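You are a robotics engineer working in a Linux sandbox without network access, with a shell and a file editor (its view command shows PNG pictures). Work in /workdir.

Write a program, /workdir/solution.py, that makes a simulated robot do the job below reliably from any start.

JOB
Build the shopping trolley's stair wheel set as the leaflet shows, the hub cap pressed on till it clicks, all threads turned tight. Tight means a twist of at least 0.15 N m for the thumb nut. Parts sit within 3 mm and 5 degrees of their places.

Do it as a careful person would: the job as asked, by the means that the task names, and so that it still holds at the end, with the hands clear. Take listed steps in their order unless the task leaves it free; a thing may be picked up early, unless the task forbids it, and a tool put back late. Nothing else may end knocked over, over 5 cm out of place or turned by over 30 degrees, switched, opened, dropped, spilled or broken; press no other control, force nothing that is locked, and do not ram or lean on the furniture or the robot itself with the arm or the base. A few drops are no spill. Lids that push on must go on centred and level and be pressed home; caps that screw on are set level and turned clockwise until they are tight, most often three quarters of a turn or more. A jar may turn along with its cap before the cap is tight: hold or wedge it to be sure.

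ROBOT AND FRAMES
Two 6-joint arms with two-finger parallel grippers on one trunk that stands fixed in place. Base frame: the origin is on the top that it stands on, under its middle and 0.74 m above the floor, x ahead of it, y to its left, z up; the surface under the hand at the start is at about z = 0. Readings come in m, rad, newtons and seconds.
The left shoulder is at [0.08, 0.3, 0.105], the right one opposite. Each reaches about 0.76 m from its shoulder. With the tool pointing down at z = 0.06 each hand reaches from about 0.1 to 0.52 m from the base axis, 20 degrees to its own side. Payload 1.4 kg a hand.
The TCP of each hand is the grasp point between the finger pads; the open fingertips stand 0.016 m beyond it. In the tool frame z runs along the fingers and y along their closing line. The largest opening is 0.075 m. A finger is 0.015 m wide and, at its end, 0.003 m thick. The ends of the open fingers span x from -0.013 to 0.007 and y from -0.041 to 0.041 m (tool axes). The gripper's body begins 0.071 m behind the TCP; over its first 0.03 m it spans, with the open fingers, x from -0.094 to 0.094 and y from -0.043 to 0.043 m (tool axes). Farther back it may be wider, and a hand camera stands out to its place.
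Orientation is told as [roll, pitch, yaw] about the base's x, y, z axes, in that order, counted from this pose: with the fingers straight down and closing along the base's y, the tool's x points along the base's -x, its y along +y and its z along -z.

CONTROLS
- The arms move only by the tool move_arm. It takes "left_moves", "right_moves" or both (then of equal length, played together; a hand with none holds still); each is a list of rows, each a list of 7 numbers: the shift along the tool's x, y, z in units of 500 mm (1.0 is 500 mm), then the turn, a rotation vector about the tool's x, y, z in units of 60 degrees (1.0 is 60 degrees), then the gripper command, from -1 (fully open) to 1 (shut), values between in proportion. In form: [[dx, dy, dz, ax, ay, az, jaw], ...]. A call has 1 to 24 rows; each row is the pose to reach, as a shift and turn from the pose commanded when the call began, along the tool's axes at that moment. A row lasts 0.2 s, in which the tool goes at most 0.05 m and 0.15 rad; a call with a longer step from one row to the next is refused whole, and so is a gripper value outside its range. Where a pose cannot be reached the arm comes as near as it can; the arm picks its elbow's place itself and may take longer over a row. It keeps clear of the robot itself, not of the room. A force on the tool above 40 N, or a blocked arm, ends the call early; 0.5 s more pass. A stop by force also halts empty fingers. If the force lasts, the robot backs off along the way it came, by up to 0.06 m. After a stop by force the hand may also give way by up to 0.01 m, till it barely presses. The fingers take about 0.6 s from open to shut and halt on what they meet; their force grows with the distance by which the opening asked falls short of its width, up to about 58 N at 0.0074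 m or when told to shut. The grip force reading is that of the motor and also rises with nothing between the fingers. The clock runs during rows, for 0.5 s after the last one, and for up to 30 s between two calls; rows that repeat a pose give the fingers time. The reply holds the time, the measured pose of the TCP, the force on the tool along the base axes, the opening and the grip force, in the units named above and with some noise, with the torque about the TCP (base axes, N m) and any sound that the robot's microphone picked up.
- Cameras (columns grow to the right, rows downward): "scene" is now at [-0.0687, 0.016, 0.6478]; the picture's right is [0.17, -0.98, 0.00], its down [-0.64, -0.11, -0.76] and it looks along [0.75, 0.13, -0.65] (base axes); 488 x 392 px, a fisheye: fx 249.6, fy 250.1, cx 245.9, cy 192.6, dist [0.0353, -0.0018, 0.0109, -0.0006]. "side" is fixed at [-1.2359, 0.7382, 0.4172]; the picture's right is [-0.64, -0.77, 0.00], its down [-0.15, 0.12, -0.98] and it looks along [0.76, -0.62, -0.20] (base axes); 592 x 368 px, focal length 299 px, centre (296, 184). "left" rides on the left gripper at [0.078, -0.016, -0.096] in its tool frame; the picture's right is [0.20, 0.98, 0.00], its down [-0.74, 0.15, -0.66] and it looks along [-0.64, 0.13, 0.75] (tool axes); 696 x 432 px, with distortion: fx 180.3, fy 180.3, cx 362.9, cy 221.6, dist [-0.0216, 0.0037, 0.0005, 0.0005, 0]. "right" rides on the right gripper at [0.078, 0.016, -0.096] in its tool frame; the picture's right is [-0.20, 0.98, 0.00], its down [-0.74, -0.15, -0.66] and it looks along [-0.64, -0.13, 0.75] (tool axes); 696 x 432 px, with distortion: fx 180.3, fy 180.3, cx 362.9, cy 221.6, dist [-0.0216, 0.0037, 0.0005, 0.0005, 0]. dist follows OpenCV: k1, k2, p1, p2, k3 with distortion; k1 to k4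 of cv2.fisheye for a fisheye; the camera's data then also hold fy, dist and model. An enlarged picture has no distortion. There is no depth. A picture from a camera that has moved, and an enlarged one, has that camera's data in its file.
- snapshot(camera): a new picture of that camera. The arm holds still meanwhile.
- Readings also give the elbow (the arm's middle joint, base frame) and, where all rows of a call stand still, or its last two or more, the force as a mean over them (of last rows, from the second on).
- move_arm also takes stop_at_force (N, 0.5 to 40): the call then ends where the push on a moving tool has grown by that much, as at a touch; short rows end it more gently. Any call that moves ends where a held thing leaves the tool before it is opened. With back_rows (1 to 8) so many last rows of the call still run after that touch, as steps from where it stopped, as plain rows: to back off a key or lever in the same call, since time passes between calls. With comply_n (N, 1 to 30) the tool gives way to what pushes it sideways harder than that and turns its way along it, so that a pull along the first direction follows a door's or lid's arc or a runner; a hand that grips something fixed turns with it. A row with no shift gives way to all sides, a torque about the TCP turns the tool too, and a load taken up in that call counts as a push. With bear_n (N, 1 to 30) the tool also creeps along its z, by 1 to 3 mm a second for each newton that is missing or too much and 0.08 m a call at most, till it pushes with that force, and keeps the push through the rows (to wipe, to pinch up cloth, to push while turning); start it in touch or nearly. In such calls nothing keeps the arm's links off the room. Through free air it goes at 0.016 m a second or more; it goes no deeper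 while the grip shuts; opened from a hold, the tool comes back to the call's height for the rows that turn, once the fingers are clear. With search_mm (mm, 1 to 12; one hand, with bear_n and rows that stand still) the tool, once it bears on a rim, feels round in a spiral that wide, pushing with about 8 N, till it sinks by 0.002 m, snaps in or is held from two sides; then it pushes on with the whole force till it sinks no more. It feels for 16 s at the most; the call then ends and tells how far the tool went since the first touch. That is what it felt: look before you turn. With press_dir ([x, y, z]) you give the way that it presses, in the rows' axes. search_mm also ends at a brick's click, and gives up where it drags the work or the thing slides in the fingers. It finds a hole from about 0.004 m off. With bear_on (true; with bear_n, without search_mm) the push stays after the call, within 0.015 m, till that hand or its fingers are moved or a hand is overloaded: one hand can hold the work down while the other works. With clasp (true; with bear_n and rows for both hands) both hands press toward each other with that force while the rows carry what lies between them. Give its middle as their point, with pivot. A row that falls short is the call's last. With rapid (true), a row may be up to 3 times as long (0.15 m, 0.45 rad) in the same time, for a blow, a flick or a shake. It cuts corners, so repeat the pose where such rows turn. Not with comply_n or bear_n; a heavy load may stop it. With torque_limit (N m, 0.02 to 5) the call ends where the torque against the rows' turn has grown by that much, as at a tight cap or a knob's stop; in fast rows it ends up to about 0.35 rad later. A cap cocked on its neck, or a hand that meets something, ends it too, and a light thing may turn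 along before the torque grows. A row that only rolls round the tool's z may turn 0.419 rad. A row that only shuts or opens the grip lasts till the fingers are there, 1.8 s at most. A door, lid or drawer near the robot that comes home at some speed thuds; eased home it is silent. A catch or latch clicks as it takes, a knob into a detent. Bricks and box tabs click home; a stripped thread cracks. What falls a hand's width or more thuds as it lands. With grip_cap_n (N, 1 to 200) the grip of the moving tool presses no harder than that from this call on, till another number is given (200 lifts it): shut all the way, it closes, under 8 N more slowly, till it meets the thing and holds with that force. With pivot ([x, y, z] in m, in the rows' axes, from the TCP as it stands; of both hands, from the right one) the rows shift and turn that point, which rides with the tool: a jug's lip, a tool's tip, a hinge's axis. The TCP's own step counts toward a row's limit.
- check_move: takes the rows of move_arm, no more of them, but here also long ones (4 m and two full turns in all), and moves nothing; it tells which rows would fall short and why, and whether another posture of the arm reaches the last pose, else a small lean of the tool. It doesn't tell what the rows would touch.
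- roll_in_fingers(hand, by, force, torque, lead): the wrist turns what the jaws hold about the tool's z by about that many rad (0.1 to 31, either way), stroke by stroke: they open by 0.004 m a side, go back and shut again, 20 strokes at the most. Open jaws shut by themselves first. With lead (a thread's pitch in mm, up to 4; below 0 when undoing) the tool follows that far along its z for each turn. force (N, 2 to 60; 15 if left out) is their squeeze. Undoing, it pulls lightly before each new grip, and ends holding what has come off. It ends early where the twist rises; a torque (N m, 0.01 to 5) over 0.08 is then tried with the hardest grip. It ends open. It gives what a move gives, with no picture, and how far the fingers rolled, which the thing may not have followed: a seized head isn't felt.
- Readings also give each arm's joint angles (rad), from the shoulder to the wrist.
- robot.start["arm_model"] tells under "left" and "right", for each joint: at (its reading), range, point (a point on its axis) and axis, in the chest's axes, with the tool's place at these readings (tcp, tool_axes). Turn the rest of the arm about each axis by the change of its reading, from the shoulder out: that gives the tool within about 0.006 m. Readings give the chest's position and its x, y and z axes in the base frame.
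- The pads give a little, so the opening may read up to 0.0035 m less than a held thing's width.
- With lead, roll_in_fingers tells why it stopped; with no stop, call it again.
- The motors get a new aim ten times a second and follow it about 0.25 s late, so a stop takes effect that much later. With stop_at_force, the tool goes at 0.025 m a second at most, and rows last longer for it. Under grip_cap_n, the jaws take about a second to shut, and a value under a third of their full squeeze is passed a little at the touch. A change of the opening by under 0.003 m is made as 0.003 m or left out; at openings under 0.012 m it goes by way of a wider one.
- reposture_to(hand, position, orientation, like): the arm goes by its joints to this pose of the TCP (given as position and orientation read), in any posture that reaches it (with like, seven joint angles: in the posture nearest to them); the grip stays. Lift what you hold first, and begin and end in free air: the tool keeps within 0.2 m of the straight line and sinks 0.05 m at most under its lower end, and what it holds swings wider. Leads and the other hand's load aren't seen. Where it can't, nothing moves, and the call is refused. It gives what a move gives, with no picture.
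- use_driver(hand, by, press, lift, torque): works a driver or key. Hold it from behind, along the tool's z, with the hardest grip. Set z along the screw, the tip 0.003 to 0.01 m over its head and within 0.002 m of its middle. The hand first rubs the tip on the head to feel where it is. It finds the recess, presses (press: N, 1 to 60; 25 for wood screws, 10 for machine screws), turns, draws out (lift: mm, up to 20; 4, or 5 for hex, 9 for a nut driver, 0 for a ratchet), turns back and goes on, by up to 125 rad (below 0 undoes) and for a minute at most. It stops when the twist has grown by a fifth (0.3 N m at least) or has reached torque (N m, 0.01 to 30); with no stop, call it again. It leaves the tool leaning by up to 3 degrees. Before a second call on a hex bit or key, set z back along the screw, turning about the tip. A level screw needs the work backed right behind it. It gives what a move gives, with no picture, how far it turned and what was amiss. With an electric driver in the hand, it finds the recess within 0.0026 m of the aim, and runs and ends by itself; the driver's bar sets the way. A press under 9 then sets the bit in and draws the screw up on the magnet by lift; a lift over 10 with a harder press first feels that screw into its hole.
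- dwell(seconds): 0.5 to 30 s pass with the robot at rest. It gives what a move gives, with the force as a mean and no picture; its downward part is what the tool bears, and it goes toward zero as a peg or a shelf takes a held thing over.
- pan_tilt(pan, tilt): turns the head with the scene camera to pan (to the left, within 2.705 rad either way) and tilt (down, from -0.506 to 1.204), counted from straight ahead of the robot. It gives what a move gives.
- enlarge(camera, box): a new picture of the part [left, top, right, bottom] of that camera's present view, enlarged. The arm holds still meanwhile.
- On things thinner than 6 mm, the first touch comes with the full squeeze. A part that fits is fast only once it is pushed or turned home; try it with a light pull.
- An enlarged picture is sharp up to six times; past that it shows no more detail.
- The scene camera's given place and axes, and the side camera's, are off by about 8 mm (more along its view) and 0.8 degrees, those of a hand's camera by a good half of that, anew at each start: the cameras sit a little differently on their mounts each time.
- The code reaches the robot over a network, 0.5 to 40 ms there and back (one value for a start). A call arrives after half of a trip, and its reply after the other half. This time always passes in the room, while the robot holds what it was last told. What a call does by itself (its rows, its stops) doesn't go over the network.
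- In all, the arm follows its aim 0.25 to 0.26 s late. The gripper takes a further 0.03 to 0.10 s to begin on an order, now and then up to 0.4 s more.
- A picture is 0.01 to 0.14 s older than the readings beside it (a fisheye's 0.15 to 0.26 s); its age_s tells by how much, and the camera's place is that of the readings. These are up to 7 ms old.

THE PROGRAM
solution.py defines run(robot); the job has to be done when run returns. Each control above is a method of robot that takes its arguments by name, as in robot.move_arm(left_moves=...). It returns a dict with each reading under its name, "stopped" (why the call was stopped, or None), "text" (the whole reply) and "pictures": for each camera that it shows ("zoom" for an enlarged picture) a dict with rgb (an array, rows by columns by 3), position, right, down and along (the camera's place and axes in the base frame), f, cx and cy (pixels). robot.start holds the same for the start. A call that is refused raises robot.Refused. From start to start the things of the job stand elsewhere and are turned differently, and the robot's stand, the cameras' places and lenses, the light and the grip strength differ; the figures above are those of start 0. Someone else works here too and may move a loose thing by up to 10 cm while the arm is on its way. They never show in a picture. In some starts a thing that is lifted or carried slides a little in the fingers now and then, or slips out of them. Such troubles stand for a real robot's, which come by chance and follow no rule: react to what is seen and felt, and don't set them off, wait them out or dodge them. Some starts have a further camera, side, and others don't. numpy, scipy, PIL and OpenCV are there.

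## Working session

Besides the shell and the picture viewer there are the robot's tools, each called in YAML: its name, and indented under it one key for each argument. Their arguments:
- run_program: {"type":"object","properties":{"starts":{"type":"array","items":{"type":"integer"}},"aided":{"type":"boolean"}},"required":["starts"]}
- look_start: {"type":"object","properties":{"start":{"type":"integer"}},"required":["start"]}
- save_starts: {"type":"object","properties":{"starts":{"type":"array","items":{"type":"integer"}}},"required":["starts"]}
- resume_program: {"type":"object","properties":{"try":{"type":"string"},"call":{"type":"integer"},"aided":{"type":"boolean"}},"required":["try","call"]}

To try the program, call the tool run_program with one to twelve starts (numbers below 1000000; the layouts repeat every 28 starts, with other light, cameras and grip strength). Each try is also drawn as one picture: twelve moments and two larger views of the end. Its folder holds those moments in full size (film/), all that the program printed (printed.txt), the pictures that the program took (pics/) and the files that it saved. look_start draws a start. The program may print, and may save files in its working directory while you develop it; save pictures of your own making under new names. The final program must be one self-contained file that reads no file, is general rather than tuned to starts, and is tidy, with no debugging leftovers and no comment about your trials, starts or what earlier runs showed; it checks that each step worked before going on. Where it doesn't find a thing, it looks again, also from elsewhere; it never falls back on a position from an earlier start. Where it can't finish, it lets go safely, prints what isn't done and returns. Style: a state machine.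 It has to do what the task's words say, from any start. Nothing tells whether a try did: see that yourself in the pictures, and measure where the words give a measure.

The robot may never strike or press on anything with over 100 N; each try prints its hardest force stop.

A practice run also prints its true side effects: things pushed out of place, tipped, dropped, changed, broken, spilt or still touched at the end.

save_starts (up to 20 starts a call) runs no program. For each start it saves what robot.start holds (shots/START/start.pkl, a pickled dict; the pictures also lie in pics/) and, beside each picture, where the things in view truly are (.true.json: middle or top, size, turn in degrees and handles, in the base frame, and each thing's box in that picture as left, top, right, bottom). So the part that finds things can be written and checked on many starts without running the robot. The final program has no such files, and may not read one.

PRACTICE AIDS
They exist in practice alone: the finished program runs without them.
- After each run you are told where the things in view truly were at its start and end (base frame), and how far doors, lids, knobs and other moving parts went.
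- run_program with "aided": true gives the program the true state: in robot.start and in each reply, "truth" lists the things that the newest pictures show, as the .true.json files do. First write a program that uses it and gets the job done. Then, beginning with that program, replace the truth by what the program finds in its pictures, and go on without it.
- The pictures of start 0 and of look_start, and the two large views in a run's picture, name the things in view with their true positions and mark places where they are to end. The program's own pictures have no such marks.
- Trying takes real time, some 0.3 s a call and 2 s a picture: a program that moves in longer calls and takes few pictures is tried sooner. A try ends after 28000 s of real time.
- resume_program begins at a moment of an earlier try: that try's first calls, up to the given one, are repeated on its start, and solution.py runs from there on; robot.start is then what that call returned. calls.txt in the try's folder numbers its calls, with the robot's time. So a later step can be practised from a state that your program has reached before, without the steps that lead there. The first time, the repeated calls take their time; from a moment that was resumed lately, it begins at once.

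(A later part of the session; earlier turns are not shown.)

```bash
cd /workdir; wc -l src/*
```

```text
   97 src/10_head.py
  194 src/20_shapes.py
  101 src/25_things.py
  181 src/30_vision.py
   97 src/35_search.py
  367 src/40_arm.py
  301 src/60_bench.py
  593 src/70_job.py
 1931 total
```

```bash
cd /workdir; cat src/10_head* src/25_things*
```

```text
"""Builds the shopping trolley's stair wheel set.

Order of the leaflet: spacer tube, three bushes, three wheels, outer plate, three thumb nuts and
the hub cap, all onto the axle plate, which stays where it lies.

The head camera finds the parts. A hand's camera then calibrates its arm on them and measures, by
fitting edge models, both the part in the fingers and the place that it goes to.

Lengths are in mm and angles in rad. A frame is a 4 x 4 matrix.
"""
from collections import namedtuple
from dataclasses import dataclass, field
from itertools import islice, product

import cv2
import numpy as np
from numpy.linalg import inv, norm
from scipy.ndimage import distance_transform_edt, gaussian_filter1d, maximum_filter, median_filter
from scipy.optimize import least_squares
from scipy.spatial import KDTree
from scipy.spatial.transform import Rotation

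DEG = np.pi / 180
THIRD = 2 * np.pi / 3


class Trouble(Exception):
    """A step did not work out."""


# ---------------------------------------------------------------------------------------------
# Frames
# ---------------------------------------------------------------------------------------------

def frame(shift=(0, 0, 0), spin=(0, 0, 0)):
    """The frame, or stack of frames, with this shift and this rotation vector."""
    shift, spin = np.broadcast_arrays(np.array(shift, float), np.array(spin, float))
    result = np.tile(np.eye(4), shift.shape[:-1] + (1, 1))
    result[..., :3, :3] = Rotation.from_rotvec(spin.copy()).as_matrix()
    result[..., :3, 3] = shift
    return result


def offset(step):
    """The frame of six numbers: shift and rotation vector."""
    step = np.asarray(step, float)
    return frame(step[..., :3], step[..., 3:])


def offset_of(pose):
    return np.r_[pose[:3, 3], Rotation.from_matrix(pose[:3, :3]).as_rotvec()]


def carry(pose, points):
    """Points, given in a frame, in that frame's parent."""
    return np.asarray(points, float) @ pose[:3, :3].T + pose[:3, 3]


def raised(pose, height):
    return frame((0, 0, height)) @ pose


def between(start, end, share):
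    """The frame that lies this share of the straight way from start to end."""
    return start @ offset(share * offset_of(inv(start) @ end))


def heading(vector):
    return np.arctan2(vector[1], vector[0])


def wrapped(angle, period=2 * np.pi):
    return (angle + period / 2) % period - period / 2


def tilt_of(pose):
    return np.arccos(np.clip(pose[2, 2], -1, 1))


def level(pose, height=0.0):
    """The pose set upright at this height."""
    return frame((pose[0, 3], pose[1, 3], height), (0, 0, heading(pose[:, 0])))


def apart(one, other):
    """The distance of two frames, seen from above."""
    return norm(one[:2, 3] - other[:2, 3])


FINGERS_DOWN = frame(spin=(0, np.pi, 0))


def tool_pose(place, yaw, lean=0.0):
    """The tool pointing down, its camera looking toward yaw, its fingers leaning that way."""
    return frame(place, (0, 0, yaw)) @ frame(spin=(0, -lean, 0)) @ FINGERS_DOWN


# ---------------------------------------------------------------------------------------------
# The parts of the kit
# ---------------------------------------------------------------------------------------------

# Colours against the table's, as logarithms: lightness, red to green and blue to green; then how
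# far each may differ.
BARE = (-0.2, 0.0, 0.0), (0.5, 0.06, 0.06)
BLACK = (-1.08, 0.15, -0.1), (0.35, 0.14, 0.14)
DARK = (-0.75, 0.13, -0.08), (0.7, 0.07, 0.08)
GREY = (0.12, 0.12, -0.07), (0.4, 0.06, 0.06)
WHITE = (0.2, 0.15, -0.11), (0.5, 0.08, 0.08)
RED = (-0.79, 0.89, -0.02), (0.5, 0.25, 0.25)
BRASS = (-0.66, 0.49, -0.97), (0.5, 0.22, 0.3)


@dataclass(eq=False)
class Kind:
    """A sort of part. Its own frame lies in the middle of its foot."""
    name: str
    colour: tuple
    body: list
    seats: list         # where such parts belong, in the axle plate's frame
    entry: float = 0.0  # the height at which the foot meets what it is put on
    width: float = 0.0  # where the fingers take it
    tips: float = 0.0   # the height of the fingertips above its foot then
    stand: float = 0.0  # the height of its foot as the kit is laid out
    round: bool = True
    standing: "Kind" = None     # for a tube that lies on its side: what it is when it stands

    def __post_init__(self):
        self.lies = self.standing is not None
        self.standing = self.standing or self
        self.height = extent(self.body)[:, 2].max()
        self.radius = norm(extent(self.body[:1])[:, :2], axis=1).max()


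def fallen(kind):
    """A tube that lies along the x axis of its frame, its foot toward -x."""
    place = frame((-kind.height / 2, 0, kind.radius), (0, np.pi / 2, 0))
    return Kind(f"fallen {kind.name}", kind.colour, placed(kind.body, place), kind.seats,
                width=kind.width, round=False, standing=kind)


def on_pins(height):
    return [raised(axle, height) for axle in AXLES]


AXLE_PLATE = Kind("axle plate", BLACK,
                  [(Star(), HOME), (SPIGOT, HOME)] + [(PIN, axle) for axle in AXLES], [HOME],
                  width=16, tips=9, round=False)
SPACER_TUBE = Kind("spacer tube", WHITE, [(SPACER, HOME)], [raised(HOME, 7)], 19, 24, 24, stand=12)
BRASS_BUSH = Kind("brass bush", BRASS, [(BUSH, HOME)], on_pins(7), 64, 14, 26, stand=12)
TROLLEY_WHEEL = Kind("wheel", DARK, [(WHEEL, HOME)], on_pins(7), 49, 26, 31.5)
OUTER_PLATE = Kind("outer plate", RED, [(Star(4.4), HOME), (BOSS, HOME)], [raised(HOME, 49)], 64,
                   26, 9, round=False)
THUMB_NUT = Kind("thumb nut", BLACK, [(NUT, HOME)], on_pins(56), 64, 26, 5.5)
HUB_CAP = Kind("hub cap", GREY, [(CAP, HOME)], [raised(HOME, 56)], 68, 34, 5)
LEAFLET = [AXLE_PLATE, SPACER_TUBE, BRASS_BUSH, TROLLEY_WHEEL, OUTER_PLATE, THUMB_NUT, HUB_CAP]
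FALLEN_SPACER, FALLEN_BUSH = fallen(SPACER_TUBE), fallen(BRASS_BUSH)


@dataclass(eq=False)
class Thing:
    """A part at its last known pose. The axle plate carries the parts that were put on it."""
    kind: Kind
    pose: np.ndarray
    carried: list = field(default_factory=list)
    turned: float = 0.0     # how far a nut has been turned on its pin
    caught: bool = False
    tight: bool = False
    laid: bool = False      # whether a fallen tube has been laid ready for standing it up

    @property
    def body(self):
        return self.kind.body + [piece for part in self.carried for piece in part.placed]

    @property
    def firm_body(self):
        """The body for fine measuring. Wheels have play and nuts run down, so once the outer plate
        is on, only the plates count."""
        if not any(part.kind is OUTER_PLATE for part in self.carried):
            return self.body
        return self.kind.body + [(shape if part.kind is OUTER_PLATE else shape.blank(), place)
                                 for part in self.carried for shape, place in part.placed]

    @property
    def placed(self):
        return placed(self.body, self.pose)

    @property
    def on_peg(self):
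        return self.kind.stand > 0 and self.pose[2, 3] > 6


def overlap(one, other):
    """Whether two things stand too near each other to be both real."""
    small, large = sorted(Star.waist if thing.kind is OUTER_PLATE else thing.kind.radius
                          for thing in (one, other))
    return apart(one.pose, other.pose) < max(25, large + small / 2)
```

```bash
cd /workdir; cat src/70_job.py
```

```text
# ---------------------------------------------------------------------------------------------
# The job, as a state machine: each state gives the next one
# ---------------------------------------------------------------------------------------------

PITCH = 1.25        # of the pins' thread
THREAD_START = 63.3     # the height of a nut's foot as it stands on its pin
CAUGHT = 62.4       # a nut with its foot below this height has caught the thread
NEARLY_DOWN = 57.0  # below this height a full stroke might overtighten it
TIGHT = 0.28        # N m on top of the running twist; 0.15 is asked
THREAD_STIFFNESS = 0.35     # N m per rad, once the nut is down
OUTLOOKS = 9        # how many ways there are to look for a missing part
PATIENCE = 6        # how many troubles in a row are borne
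# Where a part is tried, one place after the other: along the camera's view, and across it.
TRIALS = [(0, 0), (0, 0), (-1.3, 0), (1.3, 0), (0, 1.2), (0, -1.2), (-2.6, 0), (2.6, 0)]


class Job(Bench):
    def __init__(self, robot):
        super().__init__(robot)
        self.todo = [(kind, seat) for kind in LEAFLET[1:] for seat in kind.seats]
        self.leads = []             # where parts seem to be
        self.outlook = 2            # the way to look next for a missing part
        self.arranged = False
        self.engaged = False        # whether the held part is already on its pin
        self.troubles = self.tries = self.regrips = self.righted = 0

    def run(self, state):
        for _ in range(2000):
            try:
                state = self.step(state)
            except Trouble as trouble:
                print(f"In '{state.__name__}': {trouble}.")
                self.troubles += 1
                state = (None if state in (self.give_up, self.finish) else
                         self.recover if self.troubles <= PATIENCE else self.give_up)
            if state is None:
                break
        for kind, _ in self.todo:
            print(f"Not done: one {kind.name} is not put on.")
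        for _ in self.slack_nuts():
            print("Not done: one thumb nut is not tight.")

    def step(self, state):
        return state()

    def slack_nuts(self):
        return [part for part in (self.axle.carried if self.axle else [])
                if part.kind is THUMB_NUT and not part.tight]

    # -- getting to know the table

    def survey(self):
        """Finds the plates with the head camera. The arm nearer to the axle plate is to work."""
        arms = self.arm, self.helper
        for arm in arms:
            arm.park()
        if self.troubles:
            arms[self.troubles % 2].park(0.9)
        self.leads = self.scan(LEAFLET)
        plates = [next((lead for lead in self.leads if lead.kind is kind), None)
                  for kind in (AXLE_PLATE, OUTER_PLATE)]
        log("leads", [(lead.kind.name[:5], truth_of(self, lead)) for lead in self.leads])
        if None in plates:
            raise Trouble("the plates are not to be seen")
        self.axle, self.loose = plates[0], plates[1:]
        self.arm, self.helper = sorted(arms, key=lambda arm: norm(arm.base - plates[0].pose[:2, 3]))
        self.lift_helper()
        return self.calibrate

    def calibrate(self):
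        """Views the two plates from several sides, to learn the errors of the arm's readings."""
        arm, axle, outer = self.arm, self.axle, self.loose[0]
        guesses, arm.sightings = {axle: axle.pose, outer: outer.pose}, []
        for thing, turn, lean, height, ahead in [
                (outer, 0, 10, 128, 0), (outer, 0.8, 10, 128, 0), (outer, -0.8, 10, 128, 0),
                (outer, 0, 30, 110, 50), (outer, 0, 0, 80, -30), (axle, 0, 0, 120, 20),
                (axle, 1.0, 0, 110, 20), (axle, -1.0, 0, 110, 20), (axle, 0, 25, 128, 50)]:
            pose = (frame((*thing.pose[:2, 3], height), (0, 0, arm.bearing(thing.pose) + turn))
                    @ tool_pose((ahead, 0, 0), 0, lean * DEG))
            pose = pose if arm.reaches(pose) else arm.aloft(pose)
            if arm.accepts([pose]):
                arm.travel(pose)
                arm.mounted = arm.mounted or arm.calibrate_mount()
                seen = sum(one.thing is thing for one in arm.sightings)
                self.add_sighting(arm, thing, (55, 25, 15)[min(seen, 2)], 100)
        seen = [one.thing for one in arm.sightings]
        if not arm.mounted or len(seen) < 4 or axle not in seen or outer not in seen:
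            raise Trouble("the hand's camera did not see the plates well enough")
        self.head_error = frame(np.mean([thing.pose[:3, 3] - guess[:3, 3]
                                         for thing, guess in guesses.items()], axis=0))
        self.leads = [Thing(lead.kind, self.head_error @ lead.pose) for lead in self.leads
                      if lead.kind.round]
        arm.calibrated = True
        log("plates", truth_of(self, axle), truth_of(self, outer), "head", self.head_error[:3, 3])
        return self.choose

    def search(self):
        """Looks for missing parts: where one was lost, then with the head camera, then with the
        hand's camera all round the arm."""
        arm, outlook = self.arm, self.outlook
        self.outlook += 1
        arm.asked_opening = Arm.OPEN
        if outlook in (1, 2):
            arm.park(0.9 * (outlook - 1))
            leads = self.scan(self.missing())
        else:
            if outlook:
                bearing, out = np.linspace(-1.3, 1.2, OUTLOOKS - 3)[outlook - 3], 260
            else:
                bearing, out = arm.bearing(self.mishap), norm(self.mishap[:2, 3] - arm.base)
            sector = frame((*arm.base, 0), (0, 0, bearing)) @ frame((out, 0, 0))
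            arm.travel(arm.lookout(carry(sector, (30, 0, 0))))
            leads = detect([arm.look(carry(sector, [(near, -70, 0), (near + 130, 70, 0)]), 30)
                            for near in (-120, -10)], self.missing())
        leads = [(apart(lead.pose, self.mishap) if lead.kind.lies else 0, lead) for lead in leads]
        self.leads = [lead for far, lead in sorted(leads, key=lambda pair: pair[0]) if far < 300]
        log("leads", [(lead.kind.name[:5], truth_of(self, lead)) for lead in self.leads])
        return self.choose

    def verify(self):
        """Follows up the best lead with the hand's camera."""
        arm, lead, known = self.arm, self.leads.pop(0), self.loose + [self.axle]
        if lead.kind not in self.missing() or any(overlap(lead, thing) for thing in known):
            return self.choose
        self.leads = [other for other in self.leads if other.kind is not lead.kind
                      or apart(other.pose, lead.pose) > (10 if lead.kind.lies else 25)]
        lookout = arm.lookout(lead.pose[:3, 3])
        if arm.accepts([lookout]):
            arm.travel(lookout)
            if (self.sight(lead, 24) and self.sight(lead, 3)
                    and not any(overlap(lead, thing) for thing in known)):
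                self.loose.append(lead)
        log("verified", lead in self.loose, lead.kind.name, truth_of(self, lead))
        return self.choose

    # -- deciding

    def choose(self):
        self.part, self.held, self.tries, self.regrips = None, None, 0, 0
        self.aside = np.zeros(3)
        if self.arm.adrift:
            self.arm.park()
        if self.missing() and (self.leads or self.outlook < OUTLOOKS) and not self.pressed:
            return self.verify if self.leads else self.search
        self.leads = []
        slack = self.slack_nuts()
        ready = [nut for nut in slack if not nut.caught or self.pressed not in (None, nut)]
        if ready:
            self.part = ready[0]
            self.seat = min(THUMB_NUT.seats, key=lambda seat: apart(seat, self.part.pose))
            return self.reach_nut
        if self.pressed:
            return self.unhold
        if not self.todo:
            return self.finish
        kind, self.seat = self.todo[0]
        if not self.arranged or (kind is HUB_CAP and slack):
            return self.arrange
        parts = [thing for thing in self.loose if thing.kind.standing is kind]
        if not parts:
            self.outlook = 1
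            raise Trouble(f"no {kind.name} is to be found")
        self.part = min(parts, key=lambda thing: (not thing.laid, thing.kind.lies,
                                                  norm(thing.pose[:2, 3] - self.arm.base)))
        return self.approach

    # -- putting a part on

    def approach(self):
        arm, part = self.arm, self.part
        grips = list(islice(self.grips_with_room(), 1 if part.laid else 1 + self.troubles))
        if not grips:
            self.arranged = part.kind not in (THUMB_NUT, HUB_CAP)
            raise Trouble(f"there is no room to take the {part.kind.name}")
        self.grip = grips[-1]     # after each trouble another one
        arm.asked_opening = part.kind.width + 18
        for gap, slack in ((20, 15), (5, 4)):
            above = raised(grip_pose(part, *self.grip), part.kind.height - part.kind.tips + gap)
            (arm.travel if gap > 10 else arm.move)(above)
            arm.settle(above, gap / 5)
            if not self.sight(part, slack):
                self.loose.remove(part)
                raise Trouble(f"the {part.kind.name} is no longer where it was")
        log("part", truth_of(self, part), "grip", self.grip[0] - arm.bearing(part.pose), self.grip[1] / DEG)
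        return self.grasp

    def grasp(self):
        arm, part = self.arm, self.part
        pose = grip_pose(part, *self.grip)
        arm.move(pose, 8.0)
        arm.settle(pose, 0.6)
        arm.jaws(0, grip_cap_n=30 if part.kind is THUMB_NUT else 50)
        if not arm.grips(part.kind):
            raise Trouble(f"the fingers missed the {part.kind.name}")
        if part.on_peg:
            self.pegs.append(level(part.pose))
        aside, self.held = self.way_out(), inv(arm.tool) @ part.pose
        self.held[1, 3] = 0     # the fingers centre what they take
        if aside.any():
            arm.move(frame((*aside, 2)) @ arm.tool, 6.0)
        arm.move(raised(arm.tool, 35), 6.0)
        self.sight_held()
        return self.bring

    def bring(self):
        kind = self.part.kind
        if kind.lies:
            return self.stand_up
        if kind is THUMB_NUT:
            self.stroke = self.plan_stroke()
        yaw = self.stroke[0] if kind is THUMB_NUT else self.plan_seating(self.held)
        if yaw is None:
            raise Trouble(f"there is no room to put the {kind.name} on")
        self.yaw = yaw
        self.arm.travel(self.on_axis(max(kind.entry, PIN.height) + 12))
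        self.sight_held()
        self.sight_axle(8)
        return self.align

    def stand_up(self):
        """Sets a fallen tube down in the open: upright if the grip is steep enough for that, else
        lying so that it can be taken with such a grip."""
        part = self.part
        self.righted += 1
        if self.righted > 8:
            print(f"The {part.kind.name} does not stand up.")
            return self.give_up
        if self.grip is STEEP_GRIP:
            self.set_down(part.kind.standing, self.held @ part.kind.body[0][1])
        else:
            self.set_down(part.kind, self.held)
        part.laid = part.kind.lies
        return self.choose

    def set_down(self, kind, held):
        """Puts the part in the fingers on the table, as one of this kind that is held so."""
        arm, part = self.arm, self.part
        place, pose = self.plan_clearing(kind, held)
        arm.travel(raised(pose, 15))
        arm.settle(raised(pose, 5), 1.0)
        free = max(arm.push, 0)
        for height in (2, 0) if kind.lies else (2, 0, -2, -4):
            if arm.push < free + 3:
                arm.nudge(raised(pose, height))
        log("set down", six(inv(place) @ arm.tool @ held), "push", arm.push)
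        part.kind, part.pose = kind, place
        arm.jaws(kind.width + 18)
        self.held = None
        arm.rise(45)

    def align(self):
        """Brings the part's foot right over its seat, by the hand's camera."""
        arm, hover = self.arm, self.part.kind.entry + 3
        self.aside = carry(frame(spin=(0, 0, self.yaw)), (*TRIALS[self.tries], 0))

        def stands_right(within):
            off, height = self.foot()
            return off < within and height < hover + 1.5 and tilt_of(arm.tool @ self.held) < 2 * DEG

        for attempt in range(25):
            if stands_right(0.7 + 0.03 * attempt):
                self.sight_held()
                if stands_right(0.9 + 0.03 * attempt):
                    return self.enter
            off, height = self.foot()
            arm.nudge(self.on_axis(max(hover, height - (15 if off < 3 else 0))), 0.8)
            self.sight_axle(2)
        raise Trouble("the part does not come over its seat")

    def sink(self, step):
        """Lowers the aim by a step, keeping the part on its axis."""
        self.arm.nudge(self.on_axis(self.foot()[1]), 0.6, step)

    def enter(self):
        """Lowers the part until it is on its pin or stands on it."""
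        arm, kind = self.arm, self.part.kind
        free, self.rig.clicked = max(arm.push, 0), False
        for _ in range(10):
            if self.foot()[1] < kind.entry - 3 or arm.push > free + 6:
                break
            self.sink(2.5)
        if kind is THUMB_NUT:
            return self.catch_thread if abs(self.foot()[1] - kind.entry) < 3 else self.back_off
        return self.push_home if self.foot()[1] < kind.entry - 3 else self.back_off

    def back_off(self):
        """Lifts a part that has missed its pin, to try it again."""
        arm, kind = self.arm, self.part.kind
        self.engaged, self.tries = False, self.tries + 1
        arm.relieve()
        arm.nudge(self.on_axis(max(self.foot()[1], kind.entry) + 4))
        self.sight_held()
        self.sight_axle(2)
        if self.tries >= len(TRIALS):
            raise Trouble(f"the {kind.name} does not go on")
        return self.bring if kind is THUMB_NUT else self.align

    def push_home(self):
        """Pushes the part down: lightly once it is about home, firmly where it sticks, and the cap
        until it clicks. It ends where the part gives way in the fingers."""
        arm, snaps, self.engaged = self.arm, self.part.kind is HUB_CAP, True
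        for _ in range(30):
            off, height = self.foot()
            left = height - self.seat[2, 3]
            enough = 35 if snaps else 30 if left > 1.5 or self.regrips else 10
            if (snaps and self.rig.clicked) or arm.push > enough or left < -3.5 or off > 5:
                break
            if snaps and left < 2.5 and arm.push > 3:
                arm.press(4)
            else:
                self.sink(8 if left > 8 and arm.push < 12 else 4)
        arm.relieve()
        return self.release

    def catch_thread(self):
        """Turns the nut once while pressing lightly, and checks that it has stayed on its pin."""
        self.engaged = True
        self.turn_to(self.stroke[1], self.foot()[1] - 4, 0.146)
        self.arm.relieve()
        self.sight_axle(6)
        self.sight_held()
        self.aside = np.zeros(3)
        off, height = self.foot()
        if off > 2.5 or abs(height - THREAD_START) > 2.5:
            return self.back_off
        self.part.turned = self.stroke[0] - self.stroke[1]
        return self.release

    def release(self):
        arm, part = self.arm, self.part
        part.pose = raised(self.seat, max(0.0, self.foot()[1] - self.seat[2, 3]))
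        arm.jaws(part.kind.width + 12)
        self.held, self.engaged = None, False
        self.loose.remove(part)
        self.axle.carried.append(part)
        arm.rise(30)
        return self.inspect

    def inspect(self):
        """Checks that the part sits where it belongs."""
        part = self.part
        if not self.sight_seated(part):
            self.axle.carried.remove(part)
            raise Trouble(f"the {part.kind.name} did not stay on")
        high = part.pose[2, 3] - self.seat[2, 3] + tilt_of(part.pose) * part.kind.radius
        if part.kind is not THUMB_NUT and (high > 2.3 or (part.kind is HUB_CAP
                                                          and not self.rig.clicked)):
            return self.regrip
        if part.kind is OUTER_PLATE:
            part.pose = self.seat
        self.todo.pop(0)
        self.troubles = 0
        return self.choose

    def regrip(self):
        """Takes a part that sits too high again, from straight above, to push it home."""
        arm, part = self.arm, self.part
        self.regrips += 1
        if self.regrips > 4:
            print(f"The {part.kind.name} does not go home.")
            return self.give_up
        standing = Thing(part.kind, self.axle.pose @ part.pose)
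        pose = grip_pose(standing, heading(-arm.tool[:, 0]))
        arm.move(raised(pose, 30), 8.0)
        arm.move(pose, 8.0)
        arm.settle(pose, 0.6)
        arm.jaws(0, grip_cap_n=58)
        self.axle.carried.remove(part)
        self.loose.append(part)
        self.held, self.aside = inv(arm.tool) @ standing.pose, np.zeros(3)
        return self.push_home

    # -- turning the nuts

    def turn_to(self, yaw, height, pace=0.29):
        """Turns the hand about the seat's axis."""
        arm = self.arm
        yaws = np.linspace(self.yaw, yaw, 1 + int(np.ceil(abs(yaw - self.yaw) / pace)))
        reads = [arm.read_for(self.seat_pose(self.held, one, height))[0] for one in yaws]
        self.yaw = yaw
        arm.play(arm.paced([arm.aim, reads[0]], 6.0) + reads[1:] + 2 * reads[-1:], rapid=True)

    def take_nut(self, force):
        """Goes back round the nut with open fingers and grips it. Gives the nut's height."""
        height = np.clip(self.part.pose[2, 3], self.seat[2, 3], THREAD_START)
        self.turn_to(self.stroke[0], height)
        self.arm.settle(self.on_axis(height), 1.0, 2)
        self.arm.jaws(0, grip_cap_n=force)
        if not self.arm.grips(THUMB_NUT):
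            raise Trouble("the nut is not in the fingers")
        return height

    def leave_nut(self):
        self.arm.jaws(THUMB_NUT.width + 14)
        if not self.sight_seated(self.part):
            self.arm.rise(30)
            self.check_nut()

    def check_nut(self):
        if not self.sight_seated(self.part):
            self.axle.carried.remove(self.part)
            self.todo.insert(0, (THUMB_NUT, self.seat))
            raise Trouble("a nut has come off")

    def reach_nut(self):
        arm, height = self.arm, self.part.pose[2, 3]
        self.held = inv(grip_pose(Thing(THUMB_NUT, HOME), 0))
        self.stroke, self.running = self.plan_stroke(), []
        self.yaw, arm.asked_opening = self.stroke[0], THUMB_NUT.width + 14
        over = self.on_axis(height + 25)
        (arm.move if apart(arm.tool, over) < 15 else arm.travel)(over)
        self.check_nut()
        arm.settle(self.on_axis(height + 15), 1.0)
        return self.wind

    def wind(self):
        """One stroke down the thread, while the nut is well above the plate. A set that is not
        held gets only as many strokes as make the nut catch."""
        nut, angle = self.part, self.stroke[0] - self.stroke[1]
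        nut.caught = nut.caught or (nut.turned > 2.5 * np.pi and nut.pose[2, 3] < CAUGHT)
        if nut.caught and not self.pressed:
            self.arm.rise(30)
            return self.choose
        reckoned = THREAD_START - PITCH * nut.turned / (2 * np.pi)
        if nut.caught and max(reckoned, nut.pose[2, 3] - 1.5) < NEARLY_DOWN:
            return self.tighten
        if len(self.running) * angle > (50 if nut.caught else 20):
            raise Trouble("the nut does not run down its thread")
        height = self.take_nut(30 if nut.caught else 15)
        self.turn_to(self.stroke[1], height - (1.5 if nut.caught else 5))
        nut.turned += angle
        self.running.append(self.arm.twist)
        self.leave_nut()
        log("NUT %.1f %.1f" % (reckoned - PITCH * angle / 2 / np.pi, nut.pose[2, 3]))
        return self.tighten if nut.caught and self.running[-1] > 0.17 else self.wind

    def tighten(self):
        """Turns the nut on with a hard grip, in steps that get shorter as the twist grows."""
        arm, nut = self.arm, self.part
        running, grown = np.clip(np.median(self.running or [0.06]), 0.02, 0.1), 0.0
        for _ in range(8):
            height = self.take_nut(50)
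            for _ in range(25):
                step = np.clip(0.6 * (TIGHT - grown) / THREAD_STIFFNESS, 0.12, 0.5)
                if nut.tight or self.yaw - step < self.stroke[1] - 0.05:
                    break
                self.turn_to(self.yaw - step, height - 1)
                if arm.twist - running > TIGHT:
                    self.rig.call("dwell", seconds=0.5)
                    nut.tight = arm.twist - running > TIGHT - 0.03
                grown = max(grown, arm.twist - running)
                log("TWIST %.2f %.2f" % (self.yaw - self.stroke[0], arm.twist - running))
            self.leave_nut()
            if nut.tight:
                self.troubles = 0
                arm.rise(30)
                return self.choose
        raise Trouble("the nut does not get tight")

    # -- placing and holding the set

    def arrange(self):
        """Slides the axle plate, by its middle, to where both hands can work on it."""
        arm, axle, slack = self.arm, self.axle, self.slack_nuts()
        nuts = [part for part in axle.carried
                if part.kind is THUMB_NUT and slack and self.todo[0][0] is HUB_CAP]
        arm.travel(arm.lookout(axle.pose[:3, 3]))
        self.sight_axle(8)
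        goal, self.to_press = self.plan_place([nut for nut in nuts if nut.tight] or nuts)
        turn = heading((inv(axle.pose) @ goal)[:, 0])
        log("arrange", goal[:2, 3] - axle.pose[:2, 3], turn)
        self.arranged = self.troubles > 1   # a slide that fails is tried twice more
        if apart(goal, axle.pose) > 10 or abs(turn) > 0.15:
            self.slide(goal, turn)
        self.arranged = True
        return self.hold if nuts else self.choose

    def slide(self, goal, turn):
        arm, axle = self.arm, self.axle
        kind, height = (OUTER_PLATE, OUTER_PLATE.seats[0][2, 3]) if axle.carried else (axle.kind, 0)

        def grip(pose, yaw):
            return grip_pose(Thing(kind, level(pose, height + 1)), yaw)

        for yaw in arm.bearing(axle.pose) - turn / 2 + np.array(TURNS):
            ends = [grip(axle.pose, yaw), grip(goal, yaw + turn)]
            if (all(arm.reaches(raised(end, 30)) for end in ends) and arm.accepts(ends)
                    and (axle.carried or self.has_room(ends[0], kind.width, 40))):
                break
        else:
            raise Trouble("there is no room to take the axle plate")
        arm.asked_opening = kind.width + 18
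        arm.travel(raised(grip(axle.pose, yaw), 75 - height - kind.tips))
        self.sight_axle(4)
        arm.move(raised(grip(axle.pose, yaw), 14), 8.0)
        arm.settle(raised(grip(axle.pose, yaw), 14), 1.0)
        arm.move(grip(axle.pose, yaw), 8.0)
        arm.settle(grip(axle.pose, yaw), 0.8)
        arm.jaws(0, grip_cap_n=30)
        held = inv(arm.tool) @ axle.pose
        try:
            arm.move(goal @ inv(held), 8.0)
        finally:
            axle.pose = level(arm.tool @ held)
        arm.jaws(kind.width + 12)
        arm.rise(75 - height - kind.tips)
        self.sight_axle(10)
        log("arranged", truth_of(self, axle))

    def hold(self):
        """The helper finds the nut that points at it, and presses on it."""
        arm, helper, nut = self.arm, self.helper, self.to_press
        away = self.axle.pose[:2, 3] - helper.base
        arm.travel(arm.lookout(self.axle.pose[:2, 3] + 110 * away / norm(away)))
        pose, seen = self.pressing_pose(nut), 0
        standing, helper.sightings = Thing(AXLE_PLATE, self.axle.pose, self.axle.carried), []
        helper.travel(helper.lookout(self.axle.pose[:3, 3]))
        helper.mounted = helper.mounted or helper.calibrate_mount()
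        if not helper.mounted:
            raise Trouble("the helper does not see its fingers")
        seen += self.add_sighting(helper, standing, 50, 0.01)
        helper.jaws(0, grip_cap_n=20)
        for back, height in ((80, 40), (0, 70), (0, 35), (0, 14)):
            (helper.travel if back else helper.move)(raised(pose @ frame((0, 0, -back)), height))
            seen += self.add_sighting(helper, standing, (50, 30, 15, 10, 10)[seen], 0.01)
            if seen < 2 and not back:
                raise Trouble("the helper does not see the set")
        helper.settle(raised(pose, 6), 1.5)
        self.pressed = nut
        helper.nudge(raised(pose, -3))
        for force in (3, 4):
            helper.press(force)
            log("HOLD", force, six(inv(pose) @ helper.tool), helper.tool[:3, 3] - pose[:3, 3])
            if norm(helper.tool[:3, 3] - pose[:3, 3]) > 12:
                raise Trouble("the helper's fingers missed the nut")
        return self.choose

    def unhold(self):
        self.lift_helper()
        return self.choose

    def lift_helper(self):
        helper = self.helper
        if self.pressed:
            helper.relieve()
            self.pressed = None
            helper.rise(40)
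        helper.asked_opening = Arm.OPEN
        helper.park(height=430)

    # -- troubles, and the end

    def recover(self):
        """Gets the hands clear, and goes on from what is then the case."""
        arm, part, self.tries = self.arm, self.part, 0
        if not arm.calibrated:
            return self.survey
        arm.relieve()
        if self.in_hand and arm.grips(part.kind):
            if self.engaged:
                return self.release
            arm.move(arm.aloft(arm.tool), 8.0)
            return self.bring
        if self.in_hand:
            self.loose.remove(part)
        if part:
            self.outlook, self.mishap = 0, arm.tool
        arm.jaws(min(arm.opening + 14, Arm.OPEN))
        self.held, self.engaged = None, False
        arm.move(arm.aloft(arm.tool), 10.0)
        self.lift_helper()
        if part in self.axle.carried and self.todo[0][1] is self.seat:
            return self.inspect
        return self.choose

    def give_up(self):
        """Sets down what is in the hand."""
        arm = self.arm
        arm.relieve()
        if self.in_hand and not self.engaged:
            self.set_down(self.part.kind, self.held)
        arm.jaws(min(arm.opening + 14, Arm.OPEN))
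        return self.finish

    def finish(self):
        self.lift_helper()
        self.arm.park()


def run(robot):
    job = Job(robot)
    job.run(job.survey)
```

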